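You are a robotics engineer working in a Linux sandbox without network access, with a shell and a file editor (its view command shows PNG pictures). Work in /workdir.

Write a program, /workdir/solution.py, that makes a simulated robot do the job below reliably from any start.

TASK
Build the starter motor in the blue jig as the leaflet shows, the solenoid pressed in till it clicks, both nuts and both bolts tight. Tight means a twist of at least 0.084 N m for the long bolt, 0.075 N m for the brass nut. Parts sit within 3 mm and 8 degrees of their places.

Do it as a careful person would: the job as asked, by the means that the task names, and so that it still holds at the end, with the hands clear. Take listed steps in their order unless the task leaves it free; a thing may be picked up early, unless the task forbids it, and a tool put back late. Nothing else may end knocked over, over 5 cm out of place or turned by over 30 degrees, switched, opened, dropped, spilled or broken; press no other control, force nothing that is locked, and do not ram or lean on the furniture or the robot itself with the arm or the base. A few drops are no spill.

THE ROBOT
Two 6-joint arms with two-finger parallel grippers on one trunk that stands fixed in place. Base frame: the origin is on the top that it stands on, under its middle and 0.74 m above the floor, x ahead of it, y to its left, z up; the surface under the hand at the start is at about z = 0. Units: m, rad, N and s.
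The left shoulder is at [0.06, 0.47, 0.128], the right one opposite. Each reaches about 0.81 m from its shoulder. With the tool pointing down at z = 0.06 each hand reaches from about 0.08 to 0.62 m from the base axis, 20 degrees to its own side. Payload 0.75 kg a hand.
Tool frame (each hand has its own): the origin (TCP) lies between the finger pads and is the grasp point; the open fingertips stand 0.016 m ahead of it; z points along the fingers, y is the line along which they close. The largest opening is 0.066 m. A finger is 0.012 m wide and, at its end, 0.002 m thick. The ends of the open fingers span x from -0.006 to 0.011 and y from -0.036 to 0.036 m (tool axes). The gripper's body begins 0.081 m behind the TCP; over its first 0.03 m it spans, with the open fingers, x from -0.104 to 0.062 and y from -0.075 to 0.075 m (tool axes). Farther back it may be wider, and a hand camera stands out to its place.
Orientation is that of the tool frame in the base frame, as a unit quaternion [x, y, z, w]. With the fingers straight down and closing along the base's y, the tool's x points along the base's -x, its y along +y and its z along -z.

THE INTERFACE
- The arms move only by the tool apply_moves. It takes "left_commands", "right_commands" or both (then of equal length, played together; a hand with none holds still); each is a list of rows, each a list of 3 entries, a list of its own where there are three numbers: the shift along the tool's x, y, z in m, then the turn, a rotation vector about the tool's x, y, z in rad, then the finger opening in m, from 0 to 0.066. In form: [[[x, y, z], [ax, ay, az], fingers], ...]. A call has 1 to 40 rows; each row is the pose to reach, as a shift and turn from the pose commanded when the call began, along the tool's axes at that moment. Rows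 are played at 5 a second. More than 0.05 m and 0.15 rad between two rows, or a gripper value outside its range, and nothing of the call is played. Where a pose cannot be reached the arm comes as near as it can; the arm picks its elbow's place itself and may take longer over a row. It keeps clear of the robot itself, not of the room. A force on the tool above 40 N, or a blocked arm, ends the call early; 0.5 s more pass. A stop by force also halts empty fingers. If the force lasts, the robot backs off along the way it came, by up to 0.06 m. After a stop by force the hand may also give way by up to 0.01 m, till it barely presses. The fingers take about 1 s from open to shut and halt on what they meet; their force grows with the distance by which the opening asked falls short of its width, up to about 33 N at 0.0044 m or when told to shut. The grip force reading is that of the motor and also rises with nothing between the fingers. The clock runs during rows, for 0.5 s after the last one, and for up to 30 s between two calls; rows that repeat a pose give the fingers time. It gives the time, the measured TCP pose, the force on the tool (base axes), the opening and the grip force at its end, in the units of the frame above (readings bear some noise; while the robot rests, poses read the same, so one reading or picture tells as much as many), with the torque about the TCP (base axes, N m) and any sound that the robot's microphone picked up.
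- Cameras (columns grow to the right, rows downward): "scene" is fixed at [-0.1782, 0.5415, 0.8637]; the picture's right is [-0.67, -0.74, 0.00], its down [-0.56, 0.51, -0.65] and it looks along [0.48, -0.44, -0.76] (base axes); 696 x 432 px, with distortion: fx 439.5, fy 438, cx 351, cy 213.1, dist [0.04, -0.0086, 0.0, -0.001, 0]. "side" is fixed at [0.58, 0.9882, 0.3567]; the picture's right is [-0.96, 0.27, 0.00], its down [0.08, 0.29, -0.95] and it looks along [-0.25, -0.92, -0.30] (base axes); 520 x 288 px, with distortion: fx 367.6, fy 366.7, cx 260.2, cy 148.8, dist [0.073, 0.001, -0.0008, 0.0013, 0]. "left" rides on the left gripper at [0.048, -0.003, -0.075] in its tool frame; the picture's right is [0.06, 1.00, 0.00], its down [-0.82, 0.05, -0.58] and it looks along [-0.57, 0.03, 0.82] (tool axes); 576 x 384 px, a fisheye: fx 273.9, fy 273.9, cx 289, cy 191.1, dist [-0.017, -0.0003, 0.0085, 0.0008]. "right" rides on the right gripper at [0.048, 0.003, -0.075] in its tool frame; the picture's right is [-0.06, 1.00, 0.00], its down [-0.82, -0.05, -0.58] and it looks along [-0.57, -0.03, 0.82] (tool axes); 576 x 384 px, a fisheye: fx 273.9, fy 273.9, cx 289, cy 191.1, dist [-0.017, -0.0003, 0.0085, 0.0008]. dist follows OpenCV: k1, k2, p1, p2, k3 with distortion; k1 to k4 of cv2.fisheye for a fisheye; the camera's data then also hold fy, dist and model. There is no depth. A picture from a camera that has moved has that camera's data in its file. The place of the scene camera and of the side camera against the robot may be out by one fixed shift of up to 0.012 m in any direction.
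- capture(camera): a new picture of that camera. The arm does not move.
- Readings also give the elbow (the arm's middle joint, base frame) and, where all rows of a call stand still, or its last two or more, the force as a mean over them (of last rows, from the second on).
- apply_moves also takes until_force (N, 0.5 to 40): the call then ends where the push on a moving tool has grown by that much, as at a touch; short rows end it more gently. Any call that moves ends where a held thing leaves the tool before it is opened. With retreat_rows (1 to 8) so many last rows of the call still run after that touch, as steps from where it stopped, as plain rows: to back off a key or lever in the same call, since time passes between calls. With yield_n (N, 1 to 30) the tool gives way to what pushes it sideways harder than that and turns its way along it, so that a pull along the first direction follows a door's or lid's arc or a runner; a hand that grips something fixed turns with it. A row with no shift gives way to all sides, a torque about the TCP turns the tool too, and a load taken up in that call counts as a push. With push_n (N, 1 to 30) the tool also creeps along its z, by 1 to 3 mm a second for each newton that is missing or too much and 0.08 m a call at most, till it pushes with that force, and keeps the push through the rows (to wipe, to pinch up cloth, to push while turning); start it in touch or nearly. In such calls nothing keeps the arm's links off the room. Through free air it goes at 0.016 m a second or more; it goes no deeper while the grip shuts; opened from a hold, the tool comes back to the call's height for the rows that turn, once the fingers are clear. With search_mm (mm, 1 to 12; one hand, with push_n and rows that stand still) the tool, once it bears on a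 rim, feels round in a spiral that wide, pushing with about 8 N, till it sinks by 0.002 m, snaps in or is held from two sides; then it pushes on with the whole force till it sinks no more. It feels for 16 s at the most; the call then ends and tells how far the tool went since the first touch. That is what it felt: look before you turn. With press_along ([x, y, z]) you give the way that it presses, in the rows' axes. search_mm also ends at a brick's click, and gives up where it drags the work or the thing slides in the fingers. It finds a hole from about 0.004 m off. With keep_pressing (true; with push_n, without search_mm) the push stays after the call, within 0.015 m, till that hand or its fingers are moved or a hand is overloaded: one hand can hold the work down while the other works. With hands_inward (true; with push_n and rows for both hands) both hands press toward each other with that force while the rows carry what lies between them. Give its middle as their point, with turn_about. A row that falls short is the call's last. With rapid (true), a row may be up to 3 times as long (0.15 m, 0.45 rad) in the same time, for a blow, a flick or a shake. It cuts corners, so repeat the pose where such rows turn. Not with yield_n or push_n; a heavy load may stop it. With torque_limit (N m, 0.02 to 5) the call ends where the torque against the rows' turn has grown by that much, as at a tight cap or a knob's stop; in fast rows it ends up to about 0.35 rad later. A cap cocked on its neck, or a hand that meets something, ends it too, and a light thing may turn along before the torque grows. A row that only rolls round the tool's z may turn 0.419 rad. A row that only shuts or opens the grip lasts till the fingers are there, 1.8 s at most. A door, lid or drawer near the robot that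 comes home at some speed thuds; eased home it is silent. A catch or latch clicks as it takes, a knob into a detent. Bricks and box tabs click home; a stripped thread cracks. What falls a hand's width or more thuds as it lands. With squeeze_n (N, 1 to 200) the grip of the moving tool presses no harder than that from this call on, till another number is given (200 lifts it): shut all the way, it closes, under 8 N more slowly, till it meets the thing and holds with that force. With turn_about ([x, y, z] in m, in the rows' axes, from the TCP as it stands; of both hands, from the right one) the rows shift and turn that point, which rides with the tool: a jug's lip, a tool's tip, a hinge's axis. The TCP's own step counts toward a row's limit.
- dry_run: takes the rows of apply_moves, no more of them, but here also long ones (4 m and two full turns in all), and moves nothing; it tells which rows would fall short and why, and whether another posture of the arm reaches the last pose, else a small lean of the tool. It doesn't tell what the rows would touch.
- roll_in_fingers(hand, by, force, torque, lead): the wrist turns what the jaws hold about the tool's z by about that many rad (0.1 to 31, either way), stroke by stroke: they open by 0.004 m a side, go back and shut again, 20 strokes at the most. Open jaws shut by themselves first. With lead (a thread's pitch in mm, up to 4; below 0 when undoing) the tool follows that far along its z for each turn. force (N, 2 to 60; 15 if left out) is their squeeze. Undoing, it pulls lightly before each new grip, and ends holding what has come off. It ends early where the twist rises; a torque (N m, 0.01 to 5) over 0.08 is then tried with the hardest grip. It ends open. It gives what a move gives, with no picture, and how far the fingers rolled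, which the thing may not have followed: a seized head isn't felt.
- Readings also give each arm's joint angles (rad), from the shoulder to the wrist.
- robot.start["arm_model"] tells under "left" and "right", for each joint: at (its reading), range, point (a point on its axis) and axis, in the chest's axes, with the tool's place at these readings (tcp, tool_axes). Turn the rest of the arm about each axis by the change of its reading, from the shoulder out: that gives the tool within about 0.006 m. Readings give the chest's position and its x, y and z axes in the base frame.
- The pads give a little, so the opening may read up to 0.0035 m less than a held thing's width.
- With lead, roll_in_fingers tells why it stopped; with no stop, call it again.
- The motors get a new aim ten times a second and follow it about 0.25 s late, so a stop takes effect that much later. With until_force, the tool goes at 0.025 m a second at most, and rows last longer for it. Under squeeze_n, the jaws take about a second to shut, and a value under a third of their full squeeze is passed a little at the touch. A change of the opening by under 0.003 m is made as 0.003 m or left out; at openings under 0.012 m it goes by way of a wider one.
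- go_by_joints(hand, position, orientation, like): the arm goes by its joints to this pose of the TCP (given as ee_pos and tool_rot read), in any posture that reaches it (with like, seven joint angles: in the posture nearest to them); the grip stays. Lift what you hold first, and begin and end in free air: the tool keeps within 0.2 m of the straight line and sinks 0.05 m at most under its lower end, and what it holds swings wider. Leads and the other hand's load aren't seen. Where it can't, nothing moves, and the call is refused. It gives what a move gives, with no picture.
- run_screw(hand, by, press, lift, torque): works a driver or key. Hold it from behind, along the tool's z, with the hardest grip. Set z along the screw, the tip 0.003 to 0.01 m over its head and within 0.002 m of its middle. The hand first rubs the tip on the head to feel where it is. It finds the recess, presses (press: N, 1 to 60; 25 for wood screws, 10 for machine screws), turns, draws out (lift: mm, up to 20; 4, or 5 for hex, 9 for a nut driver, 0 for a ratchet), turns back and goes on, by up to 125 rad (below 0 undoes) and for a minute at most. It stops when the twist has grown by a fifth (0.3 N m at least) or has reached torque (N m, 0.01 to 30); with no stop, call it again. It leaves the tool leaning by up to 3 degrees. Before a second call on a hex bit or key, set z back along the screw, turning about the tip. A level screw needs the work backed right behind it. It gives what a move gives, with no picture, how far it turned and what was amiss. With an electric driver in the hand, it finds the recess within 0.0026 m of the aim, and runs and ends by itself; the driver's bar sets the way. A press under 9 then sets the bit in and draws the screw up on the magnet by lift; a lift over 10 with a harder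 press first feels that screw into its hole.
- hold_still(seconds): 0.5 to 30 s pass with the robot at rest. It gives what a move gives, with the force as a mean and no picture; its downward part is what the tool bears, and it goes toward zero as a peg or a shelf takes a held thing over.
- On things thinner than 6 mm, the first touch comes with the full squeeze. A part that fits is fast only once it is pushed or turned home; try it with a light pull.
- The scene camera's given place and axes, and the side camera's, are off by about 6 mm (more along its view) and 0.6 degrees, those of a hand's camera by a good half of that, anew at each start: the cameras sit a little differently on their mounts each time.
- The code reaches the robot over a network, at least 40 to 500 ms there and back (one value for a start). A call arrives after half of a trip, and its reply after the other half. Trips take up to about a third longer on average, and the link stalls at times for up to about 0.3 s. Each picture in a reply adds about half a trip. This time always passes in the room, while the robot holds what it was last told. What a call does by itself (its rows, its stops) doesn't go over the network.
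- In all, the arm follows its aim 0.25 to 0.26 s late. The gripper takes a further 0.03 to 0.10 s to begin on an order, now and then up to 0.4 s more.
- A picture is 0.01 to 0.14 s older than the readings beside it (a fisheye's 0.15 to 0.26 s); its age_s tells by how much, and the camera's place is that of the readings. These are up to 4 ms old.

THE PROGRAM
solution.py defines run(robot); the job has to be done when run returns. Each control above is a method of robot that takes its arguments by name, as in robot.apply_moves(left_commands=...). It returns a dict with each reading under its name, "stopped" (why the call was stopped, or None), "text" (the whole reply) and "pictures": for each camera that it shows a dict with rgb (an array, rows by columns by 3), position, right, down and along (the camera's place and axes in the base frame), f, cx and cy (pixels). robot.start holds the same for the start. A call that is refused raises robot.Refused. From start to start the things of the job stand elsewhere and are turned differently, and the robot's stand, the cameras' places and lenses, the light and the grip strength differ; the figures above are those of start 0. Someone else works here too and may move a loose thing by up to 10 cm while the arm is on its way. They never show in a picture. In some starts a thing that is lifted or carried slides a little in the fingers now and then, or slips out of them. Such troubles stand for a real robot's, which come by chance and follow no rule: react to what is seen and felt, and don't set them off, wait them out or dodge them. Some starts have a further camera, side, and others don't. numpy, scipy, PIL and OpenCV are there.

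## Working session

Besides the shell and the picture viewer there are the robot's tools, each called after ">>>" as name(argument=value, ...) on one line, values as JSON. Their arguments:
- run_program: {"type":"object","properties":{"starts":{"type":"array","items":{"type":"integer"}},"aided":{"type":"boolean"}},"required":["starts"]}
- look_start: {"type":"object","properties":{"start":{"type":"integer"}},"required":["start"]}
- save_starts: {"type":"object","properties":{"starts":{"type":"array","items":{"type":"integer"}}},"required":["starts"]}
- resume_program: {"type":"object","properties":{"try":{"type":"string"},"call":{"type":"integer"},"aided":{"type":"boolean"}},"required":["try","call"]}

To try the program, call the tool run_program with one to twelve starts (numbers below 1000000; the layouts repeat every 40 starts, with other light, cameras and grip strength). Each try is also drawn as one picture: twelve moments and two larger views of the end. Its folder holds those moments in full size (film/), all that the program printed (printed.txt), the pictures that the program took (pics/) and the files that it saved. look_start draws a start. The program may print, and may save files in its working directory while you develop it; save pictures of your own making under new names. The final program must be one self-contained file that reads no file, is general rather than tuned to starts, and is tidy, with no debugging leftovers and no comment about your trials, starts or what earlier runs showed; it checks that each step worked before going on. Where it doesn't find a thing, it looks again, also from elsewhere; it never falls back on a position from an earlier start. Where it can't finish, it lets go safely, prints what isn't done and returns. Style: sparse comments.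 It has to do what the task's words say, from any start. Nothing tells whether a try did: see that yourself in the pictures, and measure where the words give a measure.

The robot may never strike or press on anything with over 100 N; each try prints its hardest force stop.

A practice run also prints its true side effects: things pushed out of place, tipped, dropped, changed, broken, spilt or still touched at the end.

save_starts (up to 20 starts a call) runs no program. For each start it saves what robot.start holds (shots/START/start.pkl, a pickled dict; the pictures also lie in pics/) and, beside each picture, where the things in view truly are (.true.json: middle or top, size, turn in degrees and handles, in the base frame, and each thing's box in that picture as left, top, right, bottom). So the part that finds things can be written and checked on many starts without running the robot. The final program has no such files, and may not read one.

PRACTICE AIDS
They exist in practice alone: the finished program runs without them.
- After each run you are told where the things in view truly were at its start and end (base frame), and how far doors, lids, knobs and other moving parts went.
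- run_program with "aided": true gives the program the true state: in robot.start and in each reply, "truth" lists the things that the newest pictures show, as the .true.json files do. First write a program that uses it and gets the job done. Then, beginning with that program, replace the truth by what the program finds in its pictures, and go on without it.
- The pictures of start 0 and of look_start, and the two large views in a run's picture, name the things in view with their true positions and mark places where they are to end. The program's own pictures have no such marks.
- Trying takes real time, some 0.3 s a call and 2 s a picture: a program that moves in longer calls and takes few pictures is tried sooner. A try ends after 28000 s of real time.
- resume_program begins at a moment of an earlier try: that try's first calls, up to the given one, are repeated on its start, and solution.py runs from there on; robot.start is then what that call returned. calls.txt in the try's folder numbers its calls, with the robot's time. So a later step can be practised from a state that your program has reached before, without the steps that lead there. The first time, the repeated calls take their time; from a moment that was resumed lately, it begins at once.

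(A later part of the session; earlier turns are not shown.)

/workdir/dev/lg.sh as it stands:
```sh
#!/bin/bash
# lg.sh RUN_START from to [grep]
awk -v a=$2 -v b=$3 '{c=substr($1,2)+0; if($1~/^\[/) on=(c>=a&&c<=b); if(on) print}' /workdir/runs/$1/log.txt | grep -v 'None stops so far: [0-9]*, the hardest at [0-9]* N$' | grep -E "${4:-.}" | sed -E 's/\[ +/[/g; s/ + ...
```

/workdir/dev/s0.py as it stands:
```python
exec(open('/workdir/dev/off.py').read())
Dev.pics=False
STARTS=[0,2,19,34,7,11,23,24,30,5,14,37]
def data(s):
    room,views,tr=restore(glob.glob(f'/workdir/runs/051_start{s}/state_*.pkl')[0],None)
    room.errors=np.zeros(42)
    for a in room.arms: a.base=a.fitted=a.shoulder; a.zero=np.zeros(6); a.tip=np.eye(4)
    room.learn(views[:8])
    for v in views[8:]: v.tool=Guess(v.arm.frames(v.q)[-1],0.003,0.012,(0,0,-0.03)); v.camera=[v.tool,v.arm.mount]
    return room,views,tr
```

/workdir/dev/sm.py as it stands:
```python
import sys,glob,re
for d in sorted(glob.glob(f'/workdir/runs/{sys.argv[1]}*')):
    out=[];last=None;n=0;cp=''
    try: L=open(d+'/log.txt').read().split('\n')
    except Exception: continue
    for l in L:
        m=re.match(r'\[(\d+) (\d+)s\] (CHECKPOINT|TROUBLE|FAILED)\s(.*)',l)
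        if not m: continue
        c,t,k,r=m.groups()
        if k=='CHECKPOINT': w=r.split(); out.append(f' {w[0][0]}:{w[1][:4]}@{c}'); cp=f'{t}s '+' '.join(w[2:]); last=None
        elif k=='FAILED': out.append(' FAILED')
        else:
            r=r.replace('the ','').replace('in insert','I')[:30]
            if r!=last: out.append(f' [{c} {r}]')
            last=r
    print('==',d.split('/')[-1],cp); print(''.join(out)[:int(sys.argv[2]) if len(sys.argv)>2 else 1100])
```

>>> run_program(starts=[185,194,195,196,198,199,203,215,220], aided=true)

```text
start 185: the program ran to its end; ended at 2817 s after 1669 calls; force stops 0; side effects: none; picture: runs/064_start185/film.png
truly, at the start (base frame, m): nose casting middle [0.314, 0.149, 0.035], turned -83.0 degrees; pinion clutch middle [0.363, 0.481, 0.038], turned -178.0 degrees; ring gear middle [0.302, 0.291, 0.013], turned 152.0 degrees; planet carrier middle [0.395, 0.348, 0.038], turned 69.0 degrees; planet gear middle [0.416, 0.432, 0.006], turned -20.0 degrees; planet gear middle [0.154, 0.304, 0.006], turned -176.0 degrees; planet gear middle [0.138, 0.057, 0.006], turned -97.0 degrees; bearing plate middle [0.608, 0.238, 0.005], turned 8.0 degrees; armature middle [0.405, -0.013, 0.06], turned 91.0 degrees; magnet barrel middle [0.203, -0.499, 0.045], turned 158.0 degrees; solenoid plunger middle [0.241, -0.311, 0.022], turned 96.0 degrees; brush plate middle [0.18, -0.059, 0.009], turned -70.0 degrees; brush cover middle [0.457, -0.437, 0.02], turned -145.0 degrees; new solenoid middle [0.436, -0.111, 0.026], turned 116.0 degrees; long bolt middle [0.474, -0.224, 0.071], turned -105.0 degrees; long bolt middle [0.463, -0.266, 0.071], turned -105.0 degrees
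truly, at the end (base frame, m): nose casting middle [0.323, -0.045, 0.079], turned -89.0 degrees; pinion clutch middle [0.325, -0.03, 0.058], turned 166.0 degrees; ring gear middle [0.325, -0.03, 0.111], turned 135.0 degrees; planet carrier middle [0.325, -0.029, 0.08], turned 46.0 degrees; planet gear middle [0.339, -0.025, 0.113], turned -56.0 degrees; planet gear middle [0.321, -0.045, 0.113], turned -117.0 degrees; planet gear middle [0.313, -0.019, 0.113], turned -59.0 degrees; armature middle [0.325, -0.03, 0.167], turned 90.0 degrees; magnet barrel middle [0.324, -0.03, 0.155], turned 86.0 degrees; solenoid plunger middle [0.325, -0.094, 0.106], turned 98.0 degrees; brush plate middle [0.325, -0.051, 0.198], turned -90.0 degrees; brush cover middle [0.324, -0.03, 0.219], turned -90.0 degrees; new solenoid middle [0.326, -0.094, 0.153], turned -91.0 degrees; long bolt middle [0.367, -0.03, 0.167], turned -126.0 degrees; long bolt middle [0.283, -0.031, 0.167], turned -101.0 degrees; brass nut middle [0.341, -0.097, 0.19], turned 10.0 degrees
built 2804

start 194: the program ran to its end; ended at 2184 s after 1538 calls; force stops 0; side effects: none; picture: runs/064_start194/film.png
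truly, at the start (base frame, m): nose casting middle [0.351, 0.234, 0.035], turned -78.0 degrees; pinion clutch middle [0.558, 0.229, 0.038], turned -143.0 degrees; ring gear middle [0.107, 0.014, 0.013], turned 23.0 degrees; planet carrier middle [0.355, 0.459, 0.038], turned -105.0 degrees; planet gear middle [0.19, 0.231, 0.006], turned -72.0 degrees; planet gear middle [0.482, 0.014, 0.006], turned -90.0 degrees; planet gear middle [0.133, 0.224, 0.006], turned -175.0 degrees; bearing plate middle [0.438, -0.049, 0.005], turned -23.0 degrees; armature middle [0.263, 0.336, 0.023], turned -27.0 degrees; magnet barrel middle [0.481, -0.376, 0.045], turned -68.0 degrees; solenoid plunger middle [0.614, -0.306, 0.022], turned -56.0 degrees; brush plate middle [0.387, -0.516, 0.009], turned -65.0 degrees; brush cover middle [0.097, -0.11, 0.02], turned 102.0 degrees; new solenoid middle [0.172, -0.289, 0.026], turned 32.0 degrees; long bolt middle [0.48, -0.229, 0.071], turned -111.0 degrees; long bolt middle [0.465, -0.27, 0.071], turned -111.0 degrees
truly, at the end (base frame, m): nose casting middle [0.323, -0.044, 0.079], turned -90.0 degrees; pinion clutch middle [0.326, -0.028, 0.058], turned -103.0 degrees; ring gear middle [0.325, -0.029, 0.111], turned 27.0 degrees; planet carrier middle [0.325, -0.029, 0.08], turned -92.0 degrees; planet gear middle [0.341, -0.029, 0.113], turned -76.0 degrees; planet gear middle [0.317, -0.042, 0.113], turned -107.0 degrees; planet gear middle [0.318, -0.015, 0.113], turned -136.0 degrees; bearing plate middle [0.325, -0.029, 0.125], turned -21.0 degrees; armature middle [0.325, -0.029, 0.167], turned -118.0 degrees; magnet barrel middle [0.326, -0.029, 0.155], turned -64.0 degrees; solenoid plunger middle [0.325, -0.094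, 0.106], turned -86.0 degrees; brush plate middle [0.325, -0.05, 0.198], turned -90.0 degrees; brush cover middle [0.325, -0.029, 0.219], turned -91.0 degrees; new solenoid middle [0.325, -0.093, 0.153], turned -90.0 degrees; long bolt middle [0.367, -0.029, 0.167], turned 174.0 degrees; long bolt middle [0.283, -0.029, 0.167], turned -131.0 degrees
built 2178

start 195: the program ran to its end; ended at 3012 s after 1650 calls; force stops 0; side effects: none; picture: runs/064_start195/film.png
truly, at the start (base frame, m): nose casting middle [0.294, 0.158, 0.035], turned -79.0 degrees; pinion clutch middle [0.391, -0.023, 0.038], turned -170.0 degrees; ring gear middle [0.064, 0.129, 0.013], turned 168.0 degrees; planet carrier middle [0.324, 0.331, 0.038], turned 82.0 degrees; planet gear middle [0.223, 0.038, 0.006], turned 70.0 degrees; planet gear middle [0.14, 0.34, 0.006], turned 15.0 degrees; planet gear middle [0.176, -0.044, 0.006], turned -84.0 degrees; bearing plate middle [0.422, -0.149, 0.005], turned 40.0 degrees; armature middle [0.146, 0.25, 0.06], turned -9.0 degrees; magnet barrel middle [0.022, -0.217, 0.045], turned 33.0 degrees; solenoid plunger middle [0.414, -0.554, 0.022], turned 103.0 degrees; brush plate middle [0.254, -0.573, 0.009], turned -78.0 degrees; brush cover middle [0.177, -0.275, 0.02], turned 155.0 degrees; new solenoid middle [0.551, -0.487, 0.026], turned 5.0 degrees; long bolt middle [0.415, -0.262, 0.071], turned -89.0 degrees; long bolt middle [0.417, -0.306, 0.071], turned -89.0 degrees
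truly, at the end (base frame, m): nose casting middle [0.273, -0.094, 0.079], turned -89.0 degrees; pinion clutch middle [0.276, -0.079, 0.058], turned -157.0 degrees; ring gear middle [0.275, -0.079, 0.111], turned 167.0 degrees; planet carrier middle [0.275, -0.079, 0.08], turned 106.0 degrees; planet gear middle [0.261, -0.083, 0.113], turned 65.0 degrees; bearing plate middle [0.275, -0.08, 0.125], turned 44.0 degrees; armature middle [0.275, -0.079, 0.167], turned 9.0 degrees; magnet barrel middle [0.275, -0.079, 0.155], turned 27.0 degrees; solenoid plunger middle [0.275, -0.143, 0.106], turned 98.0 degrees; brush plate middle [0.275, -0.1, 0.198], turned -90.0 degrees; brush cover middle [0.275, -0.079, 0.219], turned -90.0 degrees; new solenoid middle [0.276, -0.144, 0.153], turned -91.0 degrees; long bolt middle [0.317, -0.079, 0.167], turned -111.0 degrees; long bolt middle [0.233, -0.08, 0.167], turned -96.0 degrees; brass nut middle [0.26, -0.145, 0.188], turned 116.0 degrees; brass nut middle [0.292, -0.146, 0.19], turned 5.0 degrees
built 2998

start 196: the program ran to its end; ended at 2066 s after 1364 calls; force stops 0; side effects: none; picture: runs/064_start196/film.png
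truly, at the start (base frame, m): nose casting middle [0.269, 0.089, 0.035], turned -102.0 degrees; pinion clutch middle [0.411, 0.383, 0.038], turned -155.0 degrees; ring gear middle [0.085, 0.291, 0.013], turned 16.0 degrees; planet carrier middle [0.325, 0.333, 0.038], turned 142.0 degrees; planet gear middle [0.079, 0.111, 0.006], turned -58.0 degrees; planet gear middle [0.377, 0.038, 0.006], turned 82.0 degrees; planet gear middle [0.308, 0.255, 0.006], turned 144.0 degrees; bearing plate middle [0.136, -0.045, 0.005], turned 3.0 degrees; armature middle [0.494, 0.25, 0.06], turned -22.0 degrees; magnet barrel middle [0.38, -0.43, 0.045], turned -88.0 degrees; solenoid plunger middle [0.314, -0.388, 0.022], turned 116.0 degrees; brush plate middle [0.109, -0.19, 0.009], turned 134.0 degrees; brush cover middle [0.497, -0.517, 0.02], turned 11.0 degrees; new solenoid middle [0.188, -0.323, 0.026], turned 76.0 degrees; long bolt middle [0.426, -0.181, 0.071], turned -80.0 degrees; long bolt middle [0.435, -0.224, 0.071], turned -80.0 degrees
truly, at the end (base frame, m): nose casting middle [0.274, -0.094, 0.079], turned -89.0 degrees; pinion clutch middle [0.275, -0.079, 0.058], turned -171.0 degrees; ring gear middle [0.276, -0.079, 0.111], turned -62.0 degrees; planet carrier middle [0.275, -0.079, 0.08], turned 123.0 degrees; planet gear middle [0.274, -0.063, 0.113], turned -98.0 degrees; planet gear middle [0.289, -0.085, 0.113], turned 78.0 degrees; planet gear middle [0.262, -0.087, 0.113], turned 79.0 degrees; bearing plate middle [0.275, -0.079, 0.125], turned 5.0 degrees; armature middle [0.275, -0.08, 0.167], turned -30.0 degrees; magnet barrel middle [0.276, -0.079, 0.155], turned -70.0 degrees; solenoid plunger middle [0.277, -0.143, 0.106], turned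 106.0 degrees; brush plate middle [0.276, -0.1, 0.198], turned -90.0 degrees; brush cover middle [0.276, -0.079, 0.219], turned -90.0 degrees; new solenoid middle [0.276, -0.143, 0.153], turned -91.0 degrees; long bolt middle [0.317, -0.079, 0.167], turned -116.0 degrees; long bolt middle [0.233, -0.08, 0.167], turned 172.0 degrees
built 2056

start 198: the program ran to its end; ended at 2322 s after 1468 calls; force stops 2, the hardest at 40 N; side effects: none; picture: runs/064_start198/film.png
truly, at the start (base frame, m): nose casting middle [0.287, 0.192, 0.035], turned 157.0 degrees; pinion clutch middle [0.349, -0.178, 0.019], turned 175.0 degrees; ring gear middle [0.279, 0.346, 0.013], turned -78.0 degrees; planet carrier middle [0.336, 0.431, 0.038], turned -8.0 degrees; planet gear middle [0.147, 0.222, 0.006], turned 83.0 degrees; planet gear middle [0.078, 0.313, 0.006], turned -35.0 degrees; planet gear middle [0.139, 0.173, 0.006], turned 120.0 degrees; bearing plate middle [0.218, 0.054, 0.005], turned 14.0 degrees; armature middle [0.631, 0.262, 0.022], turned 97.0 degrees; magnet barrel middle [0.293, -0.361, 0.045], turned -3.0 degrees; solenoid plunger middle [0.37, -0.35, 0.022], turned 147.0 degrees; brush plate middle [0.454, 0.01, 0.009], turned -18.0 degrees; brush cover middle [0.212, -0.063, 0.02], turned -53.0 degrees; new solenoid middle [0.459, -0.381, 0.026], turned -125.0 degrees; long bolt middle [0.424, -0.1, 0.071], turned -89.0 degrees; long bolt middle [0.426, -0.144, 0.071], turned -89.0 degrees
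truly, at the end (base frame, m): nose casting middle [0.323, -0.044, 0.079], turned -90.0 degrees; pinion clutch middle [0.324, -0.029, 0.058], turned -107.0 degrees; ring gear middle [0.324, -0.029, 0.111], turned -41.0 degrees; planet carrier middle [0.324, -0.029, 0.08], turned -6.0 degrees; planet gear middle [0.336, -0.038, 0.113], turned 68.0 degrees; planet gear middle [0.31, -0.035, 0.113], turned 114.0 degrees; bearing plate middle [0.324, -0.029, 0.125], turned 44.0 degrees; armature middle [0.324, -0.029, 0.167], turned 121.0 degrees; magnet barrel middle [0.324, -0.029, 0.155], turned 6.0 degrees; solenoid plunger middle [0.325, -0.094, 0.106], turned 159.0 degrees; brush plate middle [0.324, -0.05, 0.198], turned -89.0 degrees; brush cover middle [0.324, -0.029, 0.219], turned -90.0 degrees; new solenoid middle [0.325, -0.093, 0.153], turned -90.0 degrees; long bolt middle [0.367, -0.029, 0.167], turned -178.0 degrees; long bolt middle [0.283, -0.03, 0.167], turned -95.0 degrees; brass nut middle [0.341, -0.096, 0.19], turned -168.0 degrees
built 2316

start 199: the program ran to its end; ended at 2286 s after 1556 calls; force stops 0; side effects: none; picture: runs/064_start199/film.png
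truly, at the start (base frame, m): nose casting middle [0.318, 0.142, 0.035], turned -101.0 degrees; pinion clutch middle [0.204, 0.181, 0.038], turned 98.0 degrees; ring gear middle [0.194, 0.305, 0.013], turned 41.0 degrees; planet carrier middle [0.485, -0.033, 0.038], turned 8.0 degrees; planet gear middle [0.129, 0.064, 0.006], turned -39.0 degrees; planet gear middle [0.203, -0.006, 0.006], turned -128.0 degrees; planet gear middle [0.414, 0.16, 0.006], turned -134.0 degrees; bearing plate middle [0.097, -0.075, 0.005], turned 130.0 degrees; armature middle [0.376, 0.344, 0.06], turned -10.0 degrees; magnet barrel middle [0.557, -0.557, 0.045], turned -171.0 degrees; solenoid plunger middle [0.335, -0.197, 0.022], turned -114.0 degrees; brush plate middle [0.08, -0.14, 0.01], turned -110.0 degrees; brush cover middle [0.319, -0.569, 0.02], turned -161.0 degrees; new solenoid middle [0.406, -0.391, 0.026], turned 96.0 degrees; long bolt middle [0.478, -0.247, 0.071], turned -111.0 degrees; long bolt middle [0.463, -0.289, 0.071], turned -111.0 degrees
truly, at the end (base frame, m): nose casting middle [0.324, -0.094, 0.079], turned -90.0 degrees; pinion clutch middle [0.325, -0.079, 0.058], turned 90.0 degrees; ring gear middle [0.325, -0.079, 0.111], turned 74.0 degrees; planet carrier middle [0.325, -0.079, 0.08], turned 9.0 degrees; planet gear middle [0.323, -0.064, 0.113], turned -63.0 degrees; planet gear middle [0.339, -0.085, 0.113], turned -136.0 degrees; planet gear middle [0.313, -0.089, 0.113], turned 171.0 degrees; bearing plate middle [0.325, -0.08, 0.125], turned 134.0 degrees; armature middle [0.326, -0.08, 0.167], turned -34.0 degrees; magnet barrel middle [0.326, -0.08, 0.155], turned -90.0 degrees; solenoid plunger middle [0.326, -0.143, 0.106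], turned -134.0 degrees; brush plate middle [0.325, -0.1, 0.198], turned -90.0 degrees; brush cover middle [0.326, -0.079, 0.219], turned -90.0 degrees; new solenoid middle [0.326, -0.144, 0.153], turned -89.0 degrees; long bolt middle [0.367, -0.079, 0.167], turned -161.0 degrees; long bolt middle [0.283, -0.08, 0.167], turned 50.0 degrees
FAILED place nut at 962 the nut couldn't be put in its place: it wasn't found
FAILED place nut at 1088 the nut couldn't be put in its place: it wasn't found
built 2280

start 203: the program ran to its end; ended at 2146 s after 1436 calls; force stops 0; side effects: none; picture: runs/064_start203/film.png
truly, at the start (base frame, m): nose casting middle [0.374, 0.093, 0.035], turned -94.0 degrees; pinion clutch middle [0.344, 0.308, 0.038], turned 45.0 degrees; ring gear middle [0.13, -0.071, 0.013], turned 137.0 degrees; planet carrier middle [0.57, 0.203, 0.038], turned 96.0 degrees; planet gear middle [0.306, 0.239, 0.006], turned 64.0 degrees; planet gear middle [0.435, -0.057, 0.006], turned -44.0 degrees; planet gear middle [0.477, -0.031, 0.006], turned 5.0 degrees; bearing plate middle [0.138, 0.107, 0.005], turned 124.0 degrees; armature middle [0.311, 0.383, 0.06], turned -180.0 degrees; magnet barrel middle [0.658, -0.408, 0.045], turned 160.0 degrees; solenoid plunger middle [0.203, -0.401, 0.022], turned 76.0 degrees; brush plate middle [0.448, -0.12, 0.009], turned 153.0 degrees; brush cover middle [0.223, -0.224, 0.02], turned 7.0 degrees; new solenoid middle [0.364, -0.392, 0.026], turned -91.0 degrees; long bolt middle [0.458, -0.221, 0.071], turned -90.0 degrees; long bolt middle [0.46, -0.265, 0.071], turned -90.0 degrees
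truly, at the end (base frame, m): nose casting middle [0.324, -0.094, 0.079], turned -89.0 degrees; pinion clutch middle [0.325, -0.079, 0.058], turned -113.0 degrees; ring gear middle [0.325, -0.079, 0.111], turned 149.0 degrees; planet carrier middle [0.325, -0.079, 0.08], turned 32.0 degrees; planet gear middle [0.317, -0.066, 0.113], turned 78.0 degrees; planet gear middle [0.318, -0.092, 0.113], turned -73.0 degrees; planet gear middle [0.34, -0.078, 0.113], turned -43.0 degrees; bearing plate middle [0.325, -0.079, 0.125], turned 124.0 degrees; armature middle [0.325, -0.079, 0.167], turned 157.0 degrees; magnet barrel middle [0.325, -0.079, 0.155], turned -173.0 degrees; solenoid plunger middle [0.326, -0.143, 0.106], turned 39.0 degrees; brush plate middle [0.326, -0.1, 0.198], turned -89.0 degrees; brush cover middle [0.326, -0.079, 0.219], turned -89.0 degrees; new solenoid middle [0.326, -0.143, 0.153], turned -89.0 degrees; long bolt middle [0.367, -0.079, 0.167], turned -132.0 degrees; long bolt middle [0.283, -0.08, 0.167], turned -150.0 degrees
built 2135

start 215: the program ran to its end; ended at 2538 s after 1901 calls; force stops 0; side effects: none; picture: runs/064_start215/film.png
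truly, at the start (base frame, m): nose casting middle [0.369, 0.212, 0.035], turned -94.0 degrees; pinion clutch middle [0.452, 0.417, 0.038], turned -79.0 degrees; ring gear middle [0.216, 0.299, 0.013], turned 147.0 degrees; planet carrier middle [0.388, 0.069, 0.038], turned 1.0 degrees; planet gear middle [0.319, 0.401, 0.006], turned 99.0 degrees; planet gear middle [0.141, 0.035, 0.006], turned -159.0 degrees; planet gear middle [0.202, -0.052, 0.006], turned 166.0 degrees; bearing plate middle [0.242, 0.095, 0.005], turned 53.0 degrees; armature middle [0.259, 0.187, 0.06], turned 31.0 degrees; magnet barrel middle [0.114, -0.291, 0.045], turned 63.0 degrees; solenoid plunger middle [0.495, -0.469, 0.022], turned 36.0 degrees; brush plate middle [0.238, -0.211, 0.009], turned 81.0 degrees; brush cover middle [0.519, -0.386, 0.02], turned 103.0 degrees; new solenoid middle [0.312, -0.482, 0.026], turned 167.0 degrees; long bolt middle [0.458, -0.172, 0.071], turned -76.0 degrees; long bolt middle [0.47, -0.214, 0.071], turned -76.0 degrees
truly, at the end (base frame, m): nose casting middle [0.324, -0.044, 0.079], turned -89.0 degrees; pinion clutch middle [0.325, -0.029, 0.058], turned -82.0 degrees; ring gear middle [0.326, -0.029, 0.111], turned 178.0 degrees; planet carrier middle [0.326, -0.029, 0.08], turned 0.0 degrees; planet gear middle [0.325, -0.014, 0.113], turned 38.0 degrees; planet gear middle [0.339, -0.037, 0.113], turned -135.0 degrees; planet gear middle [0.313, -0.037, 0.113], turned 67.0 degrees; bearing plate middle [0.326, -0.029, 0.125], turned 52.0 degrees; armature middle [0.326, -0.029, 0.167], turned 26.0 degrees; magnet barrel middle [0.326, -0.029, 0.155], turned 135.0 degrees; solenoid plunger middle [0.327, -0.093, 0.106], turned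 32.0 degrees; brush plate middle [0.326, -0.05, 0.198], turned -89.0 degrees; brush cover middle [0.326, -0.029, 0.219], turned -90.0 degrees; new solenoid middle [0.326, -0.093, 0.153], turned -91.0 degrees; long bolt middle [0.367, -0.029, 0.167], turned -100.0 degrees; long bolt middle [0.283, -0.03, 0.167], turned -93.0 degrees
built 2526

start 220: the program ran to its end; ended at 2865 s after 1719 calls; force stops 0; side effects: none; picture: runs/064_start220/film.png
truly, at the start (base frame, m): nose casting middle [0.348, 0.223, 0.035], turned -73.0 degrees; pinion clutch middle [0.213, 0.04, 0.038], turned -164.0 degrees; ring gear middle [0.368, 0.435, 0.013], turned 137.0 degrees; planet carrier middle [0.085, 0.202, 0.038], turned 172.0 degrees; planet gear middle [0.068, 0.336, 0.006], turned 148.0 degrees; planet gear middle [0.15, 0.374, 0.006], turned -137.0 degrees; planet gear middle [0.402, -0.024, 0.006], turned 24.0 degrees; bearing plate middle [0.188, 0.228, 0.005], turned 64.0 degrees; armature middle [0.419, 0.061, 0.06], turned 83.0 degrees; magnet barrel middle [0.123, -0.286, 0.045], turned -67.0 degrees; solenoid plunger middle [0.385, -0.309, 0.022], turned -126.0 degrees; brush plate middle [0.258, -0.253, 0.009], turned -118.0 degrees; brush cover middle [0.601, -0.393, 0.02], turned 46.0 degrees; new solenoid middle [0.438, -0.115, 0.026], turned -36.0 degrees; long bolt middle [0.478, -0.226, 0.071], turned -90.0 degrees; long bolt middle [0.479, -0.27, 0.071], turned -90.0 degrees
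truly, at the end (base frame, m): nose casting middle [0.323, -0.045, 0.079], turned -91.0 degrees; pinion clutch middle [0.324, -0.031, 0.058], turned 179.0 degrees; planet carrier middle [0.324, -0.031, 0.08], turned 157.0 degrees; planet gear middle [0.068, 0.336, 0.006], turned 148.0 degrees; planet gear middle [0.15, 0.374, 0.006], turned -137.0 degrees; armature middle [0.325, -0.031, 0.167], turned 81.0 degrees; magnet barrel middle [0.325, -0.031, 0.155], turned -15.0 degrees; solenoid plunger middle [0.325, -0.094, 0.106], turned -125.0 degrees; brush plate middle [0.325, -0.052, 0.198], turned -90.0 degrees; brush cover middle [0.48, -0.417, 0.02], turned -120.0 degrees; new solenoid middle [0.324, -0.094, 0.153], turned -92.0 degrees; long bolt middle [0.478, -0.226, 0.071], turned -90.0 degrees; long bolt middle [0.479, -0.27, 0.071], turned -90.0 degrees; brass nut middle [0.34, -0.097, 0.19], turned -97.0 degrees; brass nut middle [0.308, -0.096, 0.188], turned -180.0 degrees; square block middle [0.365, -0.225, 0.012], turned -90.0 degrees
FAILED place planet at 1012 the planet couldn't be put in its place: the fingers missed the planet
FAILED place planet at 1171 the planet couldn't be put in its place: the fingers missed the planet
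stopped  2814 6
```

```bash
cd /workdir; python3 dev/sm.py 064 900
```

```text
== 064_start185 2804s real 3344 wait 2956 cpu 225
 p:nose@93 [111 I nose slipped out of fingers] [111 nose slipped out of fingers] p:pini@170 p:ring@211 p:carr@253 p:plan@308 p:plan@354 p:plan@405 p:bear@443 p:arma@477 [492 armature slipped out of finger] p:barr@608 [617 fingers missed barrel] p:plun@691 p:sole@736 c:sole@797 p:brus@829 p:nut@878 t:nut@920 p:nut@988 t:nut@1024 p:cove@1089 p:bolt@1146 p:bolt@1265 s:bolt@1373 t:bolt@1441 t:bolt@1633 [1648 fingers came off bolt] e:1665@1665
== 064_start194 2178s real 2613 wait 2246 cpu 193
 p:nose@90 p:pini@181 p:ring@224 p:carr@261 p:plan@312 p:plan@362 p:plan@399 p:bear@444 p:arma@487 p:barr@541 p:plun@608 p:sole@667 c:sole@733 p:brus@768 p:nut@815 t:nut@844 p:nut@918 t:nut@958 p:cove@1028 p:bolt@1080 p:bolt@1163 s:bolt@1274 t:bolt@1331 t:bolt@1520 e:1535@1535
== 064_start195 2998s real 3306 wait 2816 cpu 306
 p:nose@91 p:pini@140 p:ring@181 p:carr@215 p:plan@321 [325 planet isn't where it was] p:plan@374 p:plan@432 p:bear@510 p:arma@544 p:barr@600 p:plun@652 p:sole@690 c:sole@751 p:brus@788 p:nut@835 t:nut@876 p:nut@946 t:nut@983 p:cove@1042 [1164 I cover doesn't go in] p:bolt@1323 p:bolt@1413 s:bolt@1495 t:bolt@1549 t:bolt@1616 [1631 fingers came off bolt] e:1646@1646
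== 064_start196 2056s real 2524 wait 2165 cpu 190
 p:nose@89 p:pini@125 p:ring@178 p:carr@218 p:plan@282 p:plan@317 p:plan@365 p:bear@402 p:arma@435 p:barr@475 p:plun@527 p:sole@558 c:sole@623 p:brus@655 p:nut@703 t:nut@739 p:nut@807 t:nut@847 p:cove@916 p:bolt@969 p:bolt@1042 s:bolt@1183 t:bolt@1240 [1309 fingers came off bolt] t:bolt@1345 e:1360@1360
== 064_start198 2316s real 2754 wait 2321 cpu 246
 p:nose@89 p:pini@138 p:ring@223 p:carr@257 p:plan@318 p:plan@353 p:plan@401 p:bear@448 p:arma@484 p:barr@543 p:plun@602 p:sole@641 c:sole@692 p:brus@718 p:nut@776 t:nut@823 p:nut@896 t:nut@930 p:cove@995 p:bolt@1048 p:bolt@1152 s:bolt@1233 t:bolt@1296 [1345 fingers came off bolt] t:bolt@1429 [1445 fingers came off bolt] e:1465@1465
== 064_start199 2280s real 2403 wait 1984 cpu 239
 p:nose@145 p:pini@192 p:ring@257 p:carr@308 p:plan@370 p:plan@412 p:plan@444 p:bear@489 p:arma@524 p:barr@567 p:plun@619 p:sole@658 c:sole@716 p:brus@745 [751 brushes isn't where it was] p:nut@814 FAILED p:nut@962 FAILED p:cove@1088 p:bolt@1135 p:bolt@1270 s:bolt@1368 t:bolt@1425 [1462 fingers came off bolt] t:bolt@1529 e:1553@1553
== 064_start203 2135s real 2765 wait 2280 cpu 284
 p:nose@91 p:pini@131 [134 pinion isn't where it was] p:ring@210 p:carr@243 p:plan@307 [319 fingers missed planet] p:plan@379 p:plan@414 p:bear@459 p:arma@492 p:barr@536 p:plun@599 p:sole@637 c:sole@688 p:brus@714 p:nut@771 t:nut@807 [876 fingers came off nut] p:nut@896 t:nut@928 p:cove@988 p:bolt@1034 p:bolt@1103 s:bolt@1217 t:bolt@1271 [1338 fingers came off bolt] t:bolt@1416 e:1432@1432
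== 064_start215 2526s real 3741 wait 3326 cpu 248
 p:nose@89 p:pini@133 p:ring@186 p:carr@227 p:plan@278 p:plan@313 p:plan@353 p:bear@414 p:arma@455 p:barr@495 p:plun@553 p:sole@583 c:sole@653 p:brus@686 p:nut@741 t:nut@778 p:nut@847 t:nut@928 p:cove@997 p:bolt@1042 p:bolt@1378 s:bolt@1464 t:bolt@1520 [1582 fingers came off bolt] [1704 right arm can't reach along th] [1841 fingers came off bolt] t:bolt@1874 e:1897@1897
== 064_start220 2721s rss 365 1683 real 2885 wait 2001 cpu 646
 p:nose@90 p:pini@128 p:ring@170 p:carr@208 p:plan@265 p:plan@302 [305 planet isn't where it was] [384 no grasp was found for planet] [925 fingers missed planet] FAILED p:plan@1012 [1025 fingers missed planet] FAILED p:bear@1171 p:arma@1209 p:barr@1252 p:plun@1310 p:sole@1343 c:sole@1390 p:brus@1425 p:nut@1474 t:nut@1505 p:nut@1569 [1573 nut is turned otherwise than i] t:nut@1606 p:cove@1683 [1706 no free way for right arm]
```

```bash
cd /workdir; W=170 dev/lg.sh 064_start199 0 146 | grep -v "reply\|route" | head -60; W=170 dev/lg.sh 064_start199 814 1088 | grep -v "route" | head -30; grep -i "nut\|square" runs/064_start199/met.txt
```

```text
[15 16s] jig 0.68 [334.1 -72.8 1.2]
[15 16s] jig 0.50 [334. -73.1 0.8]
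[16 16s] leaflet [216.2 -74.5 -2. 0.1 -0. 0.6] 0.84
[18 20s] learn 1 [0.2 0.1 0.1 0. 0.1 0. ] trunk [0.5 0.4 1.8]
[20 26s] learn 2 [0.3 0.5 0.1 0.1 0.1 0.1] trunk [2.3 2.9 1.2]
[23 37s] learn 3 [0.3 0.5 0.1 0.1 0.1 0.1] trunk [2.1 4. 1.1]
[26 48s] learn 4 [0.5 0.5 0.3 0.1 0.1 0.1] trunk [2. 4.6 1.1]
[29 54s] learn 5 [0.5 0.5 0.2 0.1 0.1 0.1] trunk [4.7 2. 1.5]
[31 59s] learn 6 [0.6 0.4 0.4 0.1 0.2 0.1] trunk [4.6 1.9 1.4]
[33 63s] learn 7 [0.6 0.3 0.3 0.1 0.2 0.1] trunk [5. 2.3 1.4]
[36 75s] learn 8 [0.6 0.4 0.3 0.1 0.2 0.1] trunk [5.2 3. 1.3]
[91 149s] found rack 72.21 [6.8 2.7] [484.3 199.6 20.4] 0.42
[91 149s] found nose 54.98 [6.2 2.7] [324.6 148.8 32.8] 0.36
[91 149s] found pad 52.33 [7.6 2.7] [375.5 -266.4 11.2] 0.33
[91 149s] found stand 44.21 [7.4 2.5] [482.2 -259.5 20.9] 1.14
[91 149s] found cover 32.75 [6.4 2.2] [332.7 -562.6 20.7] 0.87
[91 149s] found carrier 26.01 [6.9 2.4] [494.7 -25.1 37.1] 0.19
[91 149s] found solenoid 25.23 [6.4 2. ] [417.1 -384.6 27.1] 91.57
[91 149s] found bearing 21.11 [5.9 2.2] [105.8 -70.3 6. ] 0.80
[91 149s] found ring 20.71 [5.1 2.6] [200.1 311.8 13.7] 0.34
[91 149s] found barrel 20.10 [6.6 1.7] [569.8 -547.8 47.7] 0.72
[91 149s] found brushes 17.04 [5.6 1.6] [89.8 -134.5 13.1] 6.07
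[91 149s] found pinion 12.24 [6.4 1.5] [210.8 187.1 37.1] 0.37
[91 149s] found armature 8.26 [5.3 1.2] [380. 351.9 57.9] 0.38
[91 149s] bolt [-23.7 -0. 4.9 0.1 1. 27.9]
[91 149s] bolt [22.2 0.6 4.4 -0.6 -0. -26.8]
[91 149s] found planet 7.69 [7.3 1.4] [136.8 68.7 7.1] 1.44
[91 149s] found planet 7.03 [6.9 1.3] [210.8 0.3 7. ] 1.03
[91 149s] found planet 6.42 [6.8 1.2] [421. 167.8 7.2] 1.21
[91 149s] found nut 5.82 [6.7 1.3] [292.4 -227.6 5.6] 1.02
[91 149s] found plunger 5.49 [6.1 1.2] [346. -190.7 19.3] 0.45
[91 149s] learn 34 [0.6 0.4 0.4 0.1 0.1 0.1] trunk [4.5 4.2 1.1]
[145 251s] learn 60 [0.5 0.3 0.3 0.1 0.1 0.1] trunk [4.5 4.2 1.1]
[145 251s] turn carrier [83 83 45 42 43 45 82 83]
[145 251s] turn solenoid [95 95 84 57 52 48 48 56 56 63 66 71 72 71 70 66 51 53 54 53 54 63 72 94]
[145 251s] turn cover [117 117 62 58 63 62 67 64 64 60 76 131 131 131 77 67 68 64 68 66 60 61 71 117]
[145 251s] CHECKPOINT place nose rss 374 145 real 312 wait 138 cpu 51
[814 1154s] study l[0.1 -0.1 0.2] 0.56 r[-0.3 -0.2 0. ] 0.71 motor [-0.1 0.2]
[814 1154s] inspect brushes [0.3 0.4 0.9 0.4 0.5 0.2] 0.48 0.49
[814 1154s] TRUTH [('nose casting', [0.323, -0.094, 0.079], -89.0, 0), ('brush plate', [0.325, -0.1, 0.198], -89.0, 0)]
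[814 1154s] CHECKPOINT place nut rss 374 814 real 1106 wait 818 cpu 132
[962 1392s] FAILED place nut the nut couldn't be put in its place: it wasn't found
[962 1392s] TRUTH [('new solenoid', [0.325, -0.144, 0.153], -89.0, 0)]
[962 1392s] CHECKPOINT place nut rss 374 962 real 1273 wait 951 cpu 164
[1088 1577s] FAILED place nut the nut couldn't be put in its place: it wasn't found
[1088 1577s] TRUTH [('new solenoid', [0.325, -0.144, 0.153], -89.0, 0)]
[1088 1577s] CHECKPOINT place cover rss 374 1088 real 1414 wait 1065 cpu 188
```

```bash
cd /workdir; W=190 dev/lg.sh 064_start220 0 90 | grep "found\|jig"; W=190 dev/lg.sh 064_start220 300 1171 | grep -v "route" | head -70; W=190 dev/lg.sh 064_start220 1683 1720
```

```text
[15 15s] jig 0.71 [326.6 -34.4 -1. ]
[15 15s] jig 0.71 [326.7 -34.3 -1.2]
[90 138s] found rack 76.78 [7.4 2.7] [483.3 234.8 20.3] 0.44
[90 138s] found nose 60.34 [6.4 2.8] [351.8 218.6 33.5] 0.14
[90 138s] found pad 53.29 [7.3 2.7] [366.3 -230.3 10.9] 0.48
[90 138s] found stand 46.46 [7.4 2.6] [479.8 -254.2 20.3] 0.53
[90 138s] found bearing 30.17 [6.5 2.6] [190.5 225.2 5.3] 0.87
[90 138s] found cover 26.10 [6.7 1.6] [601.7 -400.1 18.6] 1.14
[90 138s] found ring 25.10 [5.6 2.6] [373.1 431.4 12.3] 0.42
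[90 138s] found solenoid 24.76 [6.2 2. ] [439.6 -119.7 26.1] 91.49
[90 138s] found barrel 21.43 [6.5 1.9] [123.1 -290.6 44.2] 0.58
[90 138s] found brushes 18.54 [5.7 1.7] [258.6 -256.3 12.4] 7.72
[90 138s] found carrier 13.57 [4.8 2.4] [86.2 199.5 36. ] 0.29
[90 138s] found pinion 13.34 [6.9 1.5] [214.8 36.3 38.9] 0.31
[90 138s] found armature 10.80 [6.5 1.1] [421.6 55.8 58.2] 0.37
[90 138s] found plunger 5.17 [6. 1.2] [385.7 -314. 20.9] 0.58
[90 138s] found nut 5.16 [6. 1.4] [496.6 -361.7 5.5] 0.96
[90 138s] found planet 4.28 [6. 1.] [403.2 -28.9 7. ] 1.20
[90 138s] found nut 3.74 [5.5 1.2] [173.2 -101.1 7. ] 2.73
[90 138s] found planet 3.53 [6.2 0.8] [402.4 -29.2 10.6] 2.69
[90 138s] found planet 1.81 [7.6 0.3] [72.6 333.9 7.1] 0.68
[302 483s] study l[0.4 -0.3 -0.2] 0.59 r[0. 0.3 -0.3] 0.65 motor [0. -0.1]
[302 483s] inspect planet [0. 0.3 -0.5 -0.3 -0.3 0.2] 0.53 0.50
[302 483s] TRUTH [('planet carrier', [0.324, -0.031, 0.08], 157.0, 0), ('planet gear', [0.068, 0.336, 0.006], 148.0, 0), ('planet gear', [0.15, 0.374, 0.006], -137.0, 0), ('planet gear', [0.
[302 483s] CHECKPOINT place planet rss 357 302 real 513 wait 266 cpu 111
[302 483s] plan right [np.int64(10), np.int64(3)] True -3.15 -0.60 [0. 20.]
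[305 501s] locate planet [-3.9 1.5 0.1] [0.3 0. 0.1] tool [0.8 -0.4 -0.1 0. 0.2 0. ] 0.08
[305 501s] TROUBLE the planet isn't where it was
[380 609s] found planet 0.19 [4.5 0.1] [483.7 153.5 45.9] 98.70
[384 630s] examine planet 2 [2.4 0.3 2.2 -5.1 -5.3 0.3] 0.47 106.69
[384 630s] TROUBLE no grasp was found for the planet
[511 796s] found planet 0.41 [3.9 0.4] [482. 155.9 13.2] 91.92
[515 817s] examine planet 2 [-0.3 -1.5 -4.1 -0.9 0.6 0. ] 0.36 90.47
[515 817s] TROUBLE no grasp was found for the planet
[642 982s] found planet 0.28 [3.8 0.3] [480.5 154.7 14.1] 90.27
[646 1005s] examine planet 2 [-6.3 0.4 0.6 1.8 2.4 0. ] 0.37 87.84
[646 1005s] TROUBLE no grasp was found for the planet
[773 1169s] found planet 0.25 [4.3 0.2] [482.5 150.7 48.7] 100.57
[777 1188s] examine planet 2 [0.4 0.3 1.4 -3.9 -2.2 0.5] 0.38 106.12
[777 1188s] TROUBLE no grasp was found for the planet
[904 1352s] found planet 0.23 [3.8 0.1] [483. 153.8 55.7] 1.80
[904 1352s] plan left [np.int64(15), np.int64(3)] True -1.66 -0.60 [0. 20.]
[907 1372s] locate planet [4.1 13.1 -0.2] [-0.4 0.2 -7.5] tool [-3. -0.4 0.1 -0. -0.3 -0. ] 0.42
[914 1378s] locate planet [1. 0.9 -0.4] [-0.4 0.2 0.5] tool [-1.4 -0.5 -0.2 0.1 -0.1 0. ] 0.43
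[920 1385s] at grasp [0.9 -1.2 1.8 0.2 -0.1 -0.3] [4.8 -1.3 -2.7]
[923 1388s] gap 0.00 18.00 24.80 [1.4 -3. 0.8 0.7 -0.1 -0.2]
[925 1391s] TROUBLE the fingers missed the planet
[925 1391s] plan left [np.int64(3), np.int64(9)] True -1.76 -0.60 [0. 20.]
[928 1400s] locate planet [-0.9 -4.6 0.2] [-1.1 0.5 2.2] tool [-1.5 0.2 0.3 -0.1 -0.6 0. ] 0.65
[933 1404s] locate planet [-0.3 -0.9 0.2] [-0.3 0.4 0.9] tool [-0.7 -0. -0.1 0. -0.1 0. ] 0.65
[936 1408s] at grasp [0.1 0.2 0.6 0. -0. -0.2] [-6.8 3.3 0.2]
[939 1411s] gap 0.00 18.00 25.30 [0.2 -0.6 0.4 0.1 0. 0.1]
[941 1414s] TROUBLE the fingers missed the planet
[941 1414s] plan left [np.int64(19), np.int64(3)] True -1.92 -0.60 [0. 20.]
[944 1422s] locate planet [-9.4 4.4 -0.2] [-0.2 0. 6. ] tool [-2.1 1. 0.1 -0.2 -0.3 0.1] 0.42
[948 1425s] locate planet [-1.3 0. -0.4] [-0.2 -0. 0.3] tool [-1.5 1. -0.3 -0.1 -0.2 0. ] 0.43
[949 1427s] at grasp [0. 0.3 0.2 0.1 0. -0.2] [-2.1 2.6 0.7]
[952 1430s] gap 0.00 18.00 24.60 [-1. -1. 0. 0.1 -0.2 -0.1]
[954 1434s] TROUBLE the fingers missed the planet
[954 1434s] plan left [np.int64(6), np.int64(9)] True -2.06 -0.60 [0. 20.]
[957 1442s] locate planet [3.7 -4.4 0.2] [-1.1 -0.7 5.7] tool [-1.7 0.4 0.2 -0.1 -0.7 0. ] 0.64
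[960 1445s] locate planet [0.6 -0.7 0.2] [-0.4 -0.1 -0.5] tool [-1. -0. -0.1 0. -0.2 0. ] 0.64
[961 1447s] at grasp [-0.6 -0.1 -0.1 -0.1 -0.3 -0. ] [-4.6 3. 0.6]
[964 1450s] gap 0.00 18.00 25.20 [2.8 0.3 0.2 -0.1 0.6 -0. ]
[966 1453s] TROUBLE the fingers missed the planet
[966 1453s] plan left [np.int64(12), np.int64(3)] True -2.14 -0.60 [0. 20.]
[969 1464s] locate planet [12. 3.7 -0.2] [0. 0.2 -1.9] tool [-2.7 -0.9 0.1 0.1 -0.4 0. ] 0.43
[976 1471s] locate planet [1.6 0.5 -0.6] [0.1 0.1 0.3] tool [-1. -0.2 -0.2 0. -0.1 0. ] 0.42
[979 1474s] at grasp [0.2 -0.2 0.3 0.1 0.1 0.1] [-1. 0.6 -3.3]
[982 1477s] gap 0.00 18.00 24.70 [-0.5 0.4 -1.4 -0.1 0.2 0.2]
[984 1481s] TROUBLE the fingers missed the planet
[984 1481s] plan left [np.int64(0), np.int64(8)] True -2.26 -0.40 [0. 20.]
[987 1490s] locate planet [-6.1 -5.8 0.2] [-0.2 0.1 0.2] tool [-2.1 0.3 0.4 -0.1 -0.4 -0. ] 0.66
[991 1493s] locate planet [-0.6 -1. 0.2] [-0.1 -0.2 0. ] tool [-1.1 0.4 0. -0.1 -0.1 -0. ] 0.54
[992 1495s] at grasp [0.3 -0.1 -0.5 0. -0.3 0. ] [8.9 -5.1 -0.5]
[995 1498s] gap 0.00 18.00 24.60 [2.1 -0.1 -1.2 0.1 0.1 0.1]
[997 1501s] TROUBLE the fingers missed the planet
[997 1501s] plan left [np.int64(22), np.int64(4)] True -2.60 -0.40 [0. 20.]
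[1000 1529s] locate planet [-10.9 -3.5 -0.1] [0.1 -0. 7.4] tool [-2.3 0.7 0.3 -0. -0.4 0.1] 0.47
[1004 1532s] locate planet [-0.7 -0.5 -0.1] [0.1 0. 1. ] tool [-1. 0.4 -0. -0. -0.1 0. ] 0.43
[1007 1536s] at grasp [0.4 0.1 0.2 0. 0. -0.3] [-1.9 2.6 0.1]
[1010 1539s] gap 0.00 18.00 24.20 [0.6 -0.6 0.4 0.1 -0. -0.1]
[1012 1542s] TROUBLE the fingers missed the planet
[1012 1542s] FAILED place planet the planet couldn't be put in its place: the fingers missed the planet
[1012 1542s] TRUTH [('planet carrier', [0.324, -0.031, 0.08], 157.0, 0), ('planet gear', [0.068, 0.336, 0.006], 148.0, 0), ('planet gear', [0.15, 0.374, 0.006], -137.0, 0), ('planet gear', [
[1012 1542s] CHECKPOINT place planet rss 365 1012 real 1362 wait 871 cpu 316
[1012 1542s] plan left [np.int64(8), np.int64(9)] True -1.47 -0.60 [0. 20.]
[1015 1552s] locate planet [2.6 2.5 0.2] [-0.5 -1.1 -2.1] tool [-1. 0.6 0.5 -0. -0.5 0. ] 0.65
[1017 1553s] locate planet [0.9 0. 0.2] [-0.3 -0.4 1.1] tool [-0.7 0.2 -0.1 -0. -0.1 0. ] 0.65
[1020 1557s] at grasp [0.1 -0.1 -0.2 -0.1 0.2 -0.3] [-3.8 3.2 1.3]
[1023 1560s] gap 0.00 18.00 25.40 [0.6 -0.1 -0.2 -0.4 -0. -0.1]
[1683 2721s] TRUTH [('new solenoid', [0.324, -0.094, 0.153], -92.0, 0)]
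[1683 2721s] CHECKPOINT place cover rss 365 1683 real 2885 wait 2001 cpu 646
[1689 2732s] turn cover [147 147 71 69 58 58 60 57 43 45 64 127 127 127 61 50 51 55 52 50 57 58 68 147]
[1689 2732s] notch 0.13 -1.98
[1689 2732s] examine cover 2 [-0.2 0.7 0.3 -0. -0. -0.3] 0.68 0.04
[1689 2732s] plan right [np.int64(5), np.int64(5)] False -0.75 -0.00 [0. 20.]
[1692 2770s] locate cover [0.5 -0.3 0.2] [0.2 -0. -0. ] tool [-0.1 0.1 1.1 -0.1 0. -0. ] 0.65
[1698 2775s] locate cover [-0.2 -0.1 0.2] [-0.2 0.1 0.1] tool [0. -0.1 0.3 0. -0. 0. ] 0.65
[1700 2778s] at grasp [0.2 0.5 0.4 -0.2 -0.2 0.1] [-3.7 -1.4 0.7]
[1703 2781s] gap 18.90 20.20 30.80 [0.1 -1.1 1. 0.1 0. -0.3]
[1705 2783s] held cover [0. 0.2 -0.7 0. -0.1 -0.2] 0.64 0.64 0.00 
[1705 2783s] rest -2.40 [163.6 -1.1 -0. 0. 0. -30. ] -0.07 61
[1706 2814s] TROUBLE no free way for the right arm
[1706 2814s] rest -2.24 [478.9 -423.6 -0. -0. -0. -120. ] -0.34 40
[1706 2814s] route True 31 tilt 0.00 [0.2 0.8 0.9 -0. 1.5 -1.9] [0.1 0.3 1.7 -0. 1.2 0.9] 0.03
[1709 2850s] held cover [-0. 0.2 -0.4 0.1 0.1 0.4] 0.66 0.66 0.00 
[1711 2853s] lower 5.97 [-0.3 1.1 1.2] [0.2 0.5 1.8] 18.90
[1712 2855s] lower 0.00 [0.6 0.8 2. ] [0.7 -0.2 1.6] 18.90
[1713 2856s] pressed [1.6 1.6 1. ] [-0.4 0. 10. ] 18.90
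[1717 2859s] locate cover [-0.5 -0.3 0.3] [-0.2 -0.5 -0.3] tool [-0. 0.2 1.6 0. 0.1 -0. ] 0.76
```

```bash
cd /workdir; ls runs/064_start199/pics | head -30; cat dev/off.py; cat dev/t8.py | head -30; python3 - <<'EOF'
import cv2,glob
f=sorted(glob.glob('/workdir/runs/064_start199/pics/*_scene.png')); print(f)
im=cv2.imread(f[1]); cv2.imwrite('/workdir/tmp/o.png',cv2.resize(im,None,fx=2,fy=2,interpolation=cv2.INTER_CUBIC))
EOF
```

```text
000_left.json
000_left.png
000_right.json
000_right.png
000_scene.json
000_scene.png
000_side.json
000_side.png
003_left.json
003_left.png
005_left.json
005_left.png
010_right.json
010_right.png
012_right.json
012_right.png
018_scene.json
018_scene.png
019_scene.json
019_scene.png
021_left.json
021_left.png
024_left.json
024_left.png
029_left.json
029_left.png
033_left.json
033_left.png
038_right.json
038_right.png
import sys,os,glob
sys.path.insert(0,'/workdir/dev')
exec(open('/workdir/dev/lib.py').read())
os.chdir('/workdir/tmp')
exec(open('/workdir/dev/hook.py').read())
log=lambda *a: print(*[f'{x:.2f}' if isinstance(x,float) else x for x in a])
def load(run,call): return restore(glob.glob(f'/workdir/runs/{run}*/state_{call}.pkl')[0],None)
exec(open('/workdir/dev/s0.py').read())
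ALL=['rack','pad','stand','nose','pinion','ring','carrier','planet','planet','planet','bearing','armature','barrel','plunger','solenoid','brushes','cover','nut','nut','bolt','bolt']
L=[]
log=lambda *a:L.append(a)
import resource
for s in [int(a) for a in sys.argv[1:]]:
    room,views,tr=data(s); t0=time.time(); L.clear(); Dev.tried=[]
    missing=[Thing(n,np.eye(4)) for n in ALL]
    for t in missing: t.lost=True
    room.things+=missing
    recognise(room,views); room.learn(views); G=twist(room.errors[36:])
    err={}
    for t in missing:
        c=[(norm(apply(G,x['centre'])-t.middle),x['tilt']) for x in tr if NAMES[x['name']]==t.name]
        if c and not t.lost: err[t]=min(c)
    print(s,round(time.time()-t0),len(Dev.tried),'lost',[t.name for t in missing if t.lost],'wrong',[(t.name,round(e[0]/MM),e[1],round(lean_of(t.T)/DEG)) for t,e in err.items() if e[0]>0.007 or abs(e[1]-lean_of(t.T)/DEG)>6],'med',round(np.median([e[0] for e in err.values()])/MM,1),resource.getrusage(0).ru_maxrss//1000)
    print('   ',*[f'{a[1][:3]} {a[3][0]:.0f}/{a[3][1]:.1f}' if a[0]=='found' else f'bolt {a[1]:.2f}' for a in L if a[0] in ('found','bolt')],flush=True)
    pickle.dump(([(t.name,t.T) for t in room.things if not t.lost],[w.tool.T for w in views],Dev.tried),open(f'/workdir/tmp/res{s}.pkl','wb'))
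['/workdir/runs/064_start199/pics/000_scene.png', '/workdir/runs/064_start199/pics/018_scene.png', '/workdir/runs/064_start199/pics/019_scene.png']
```

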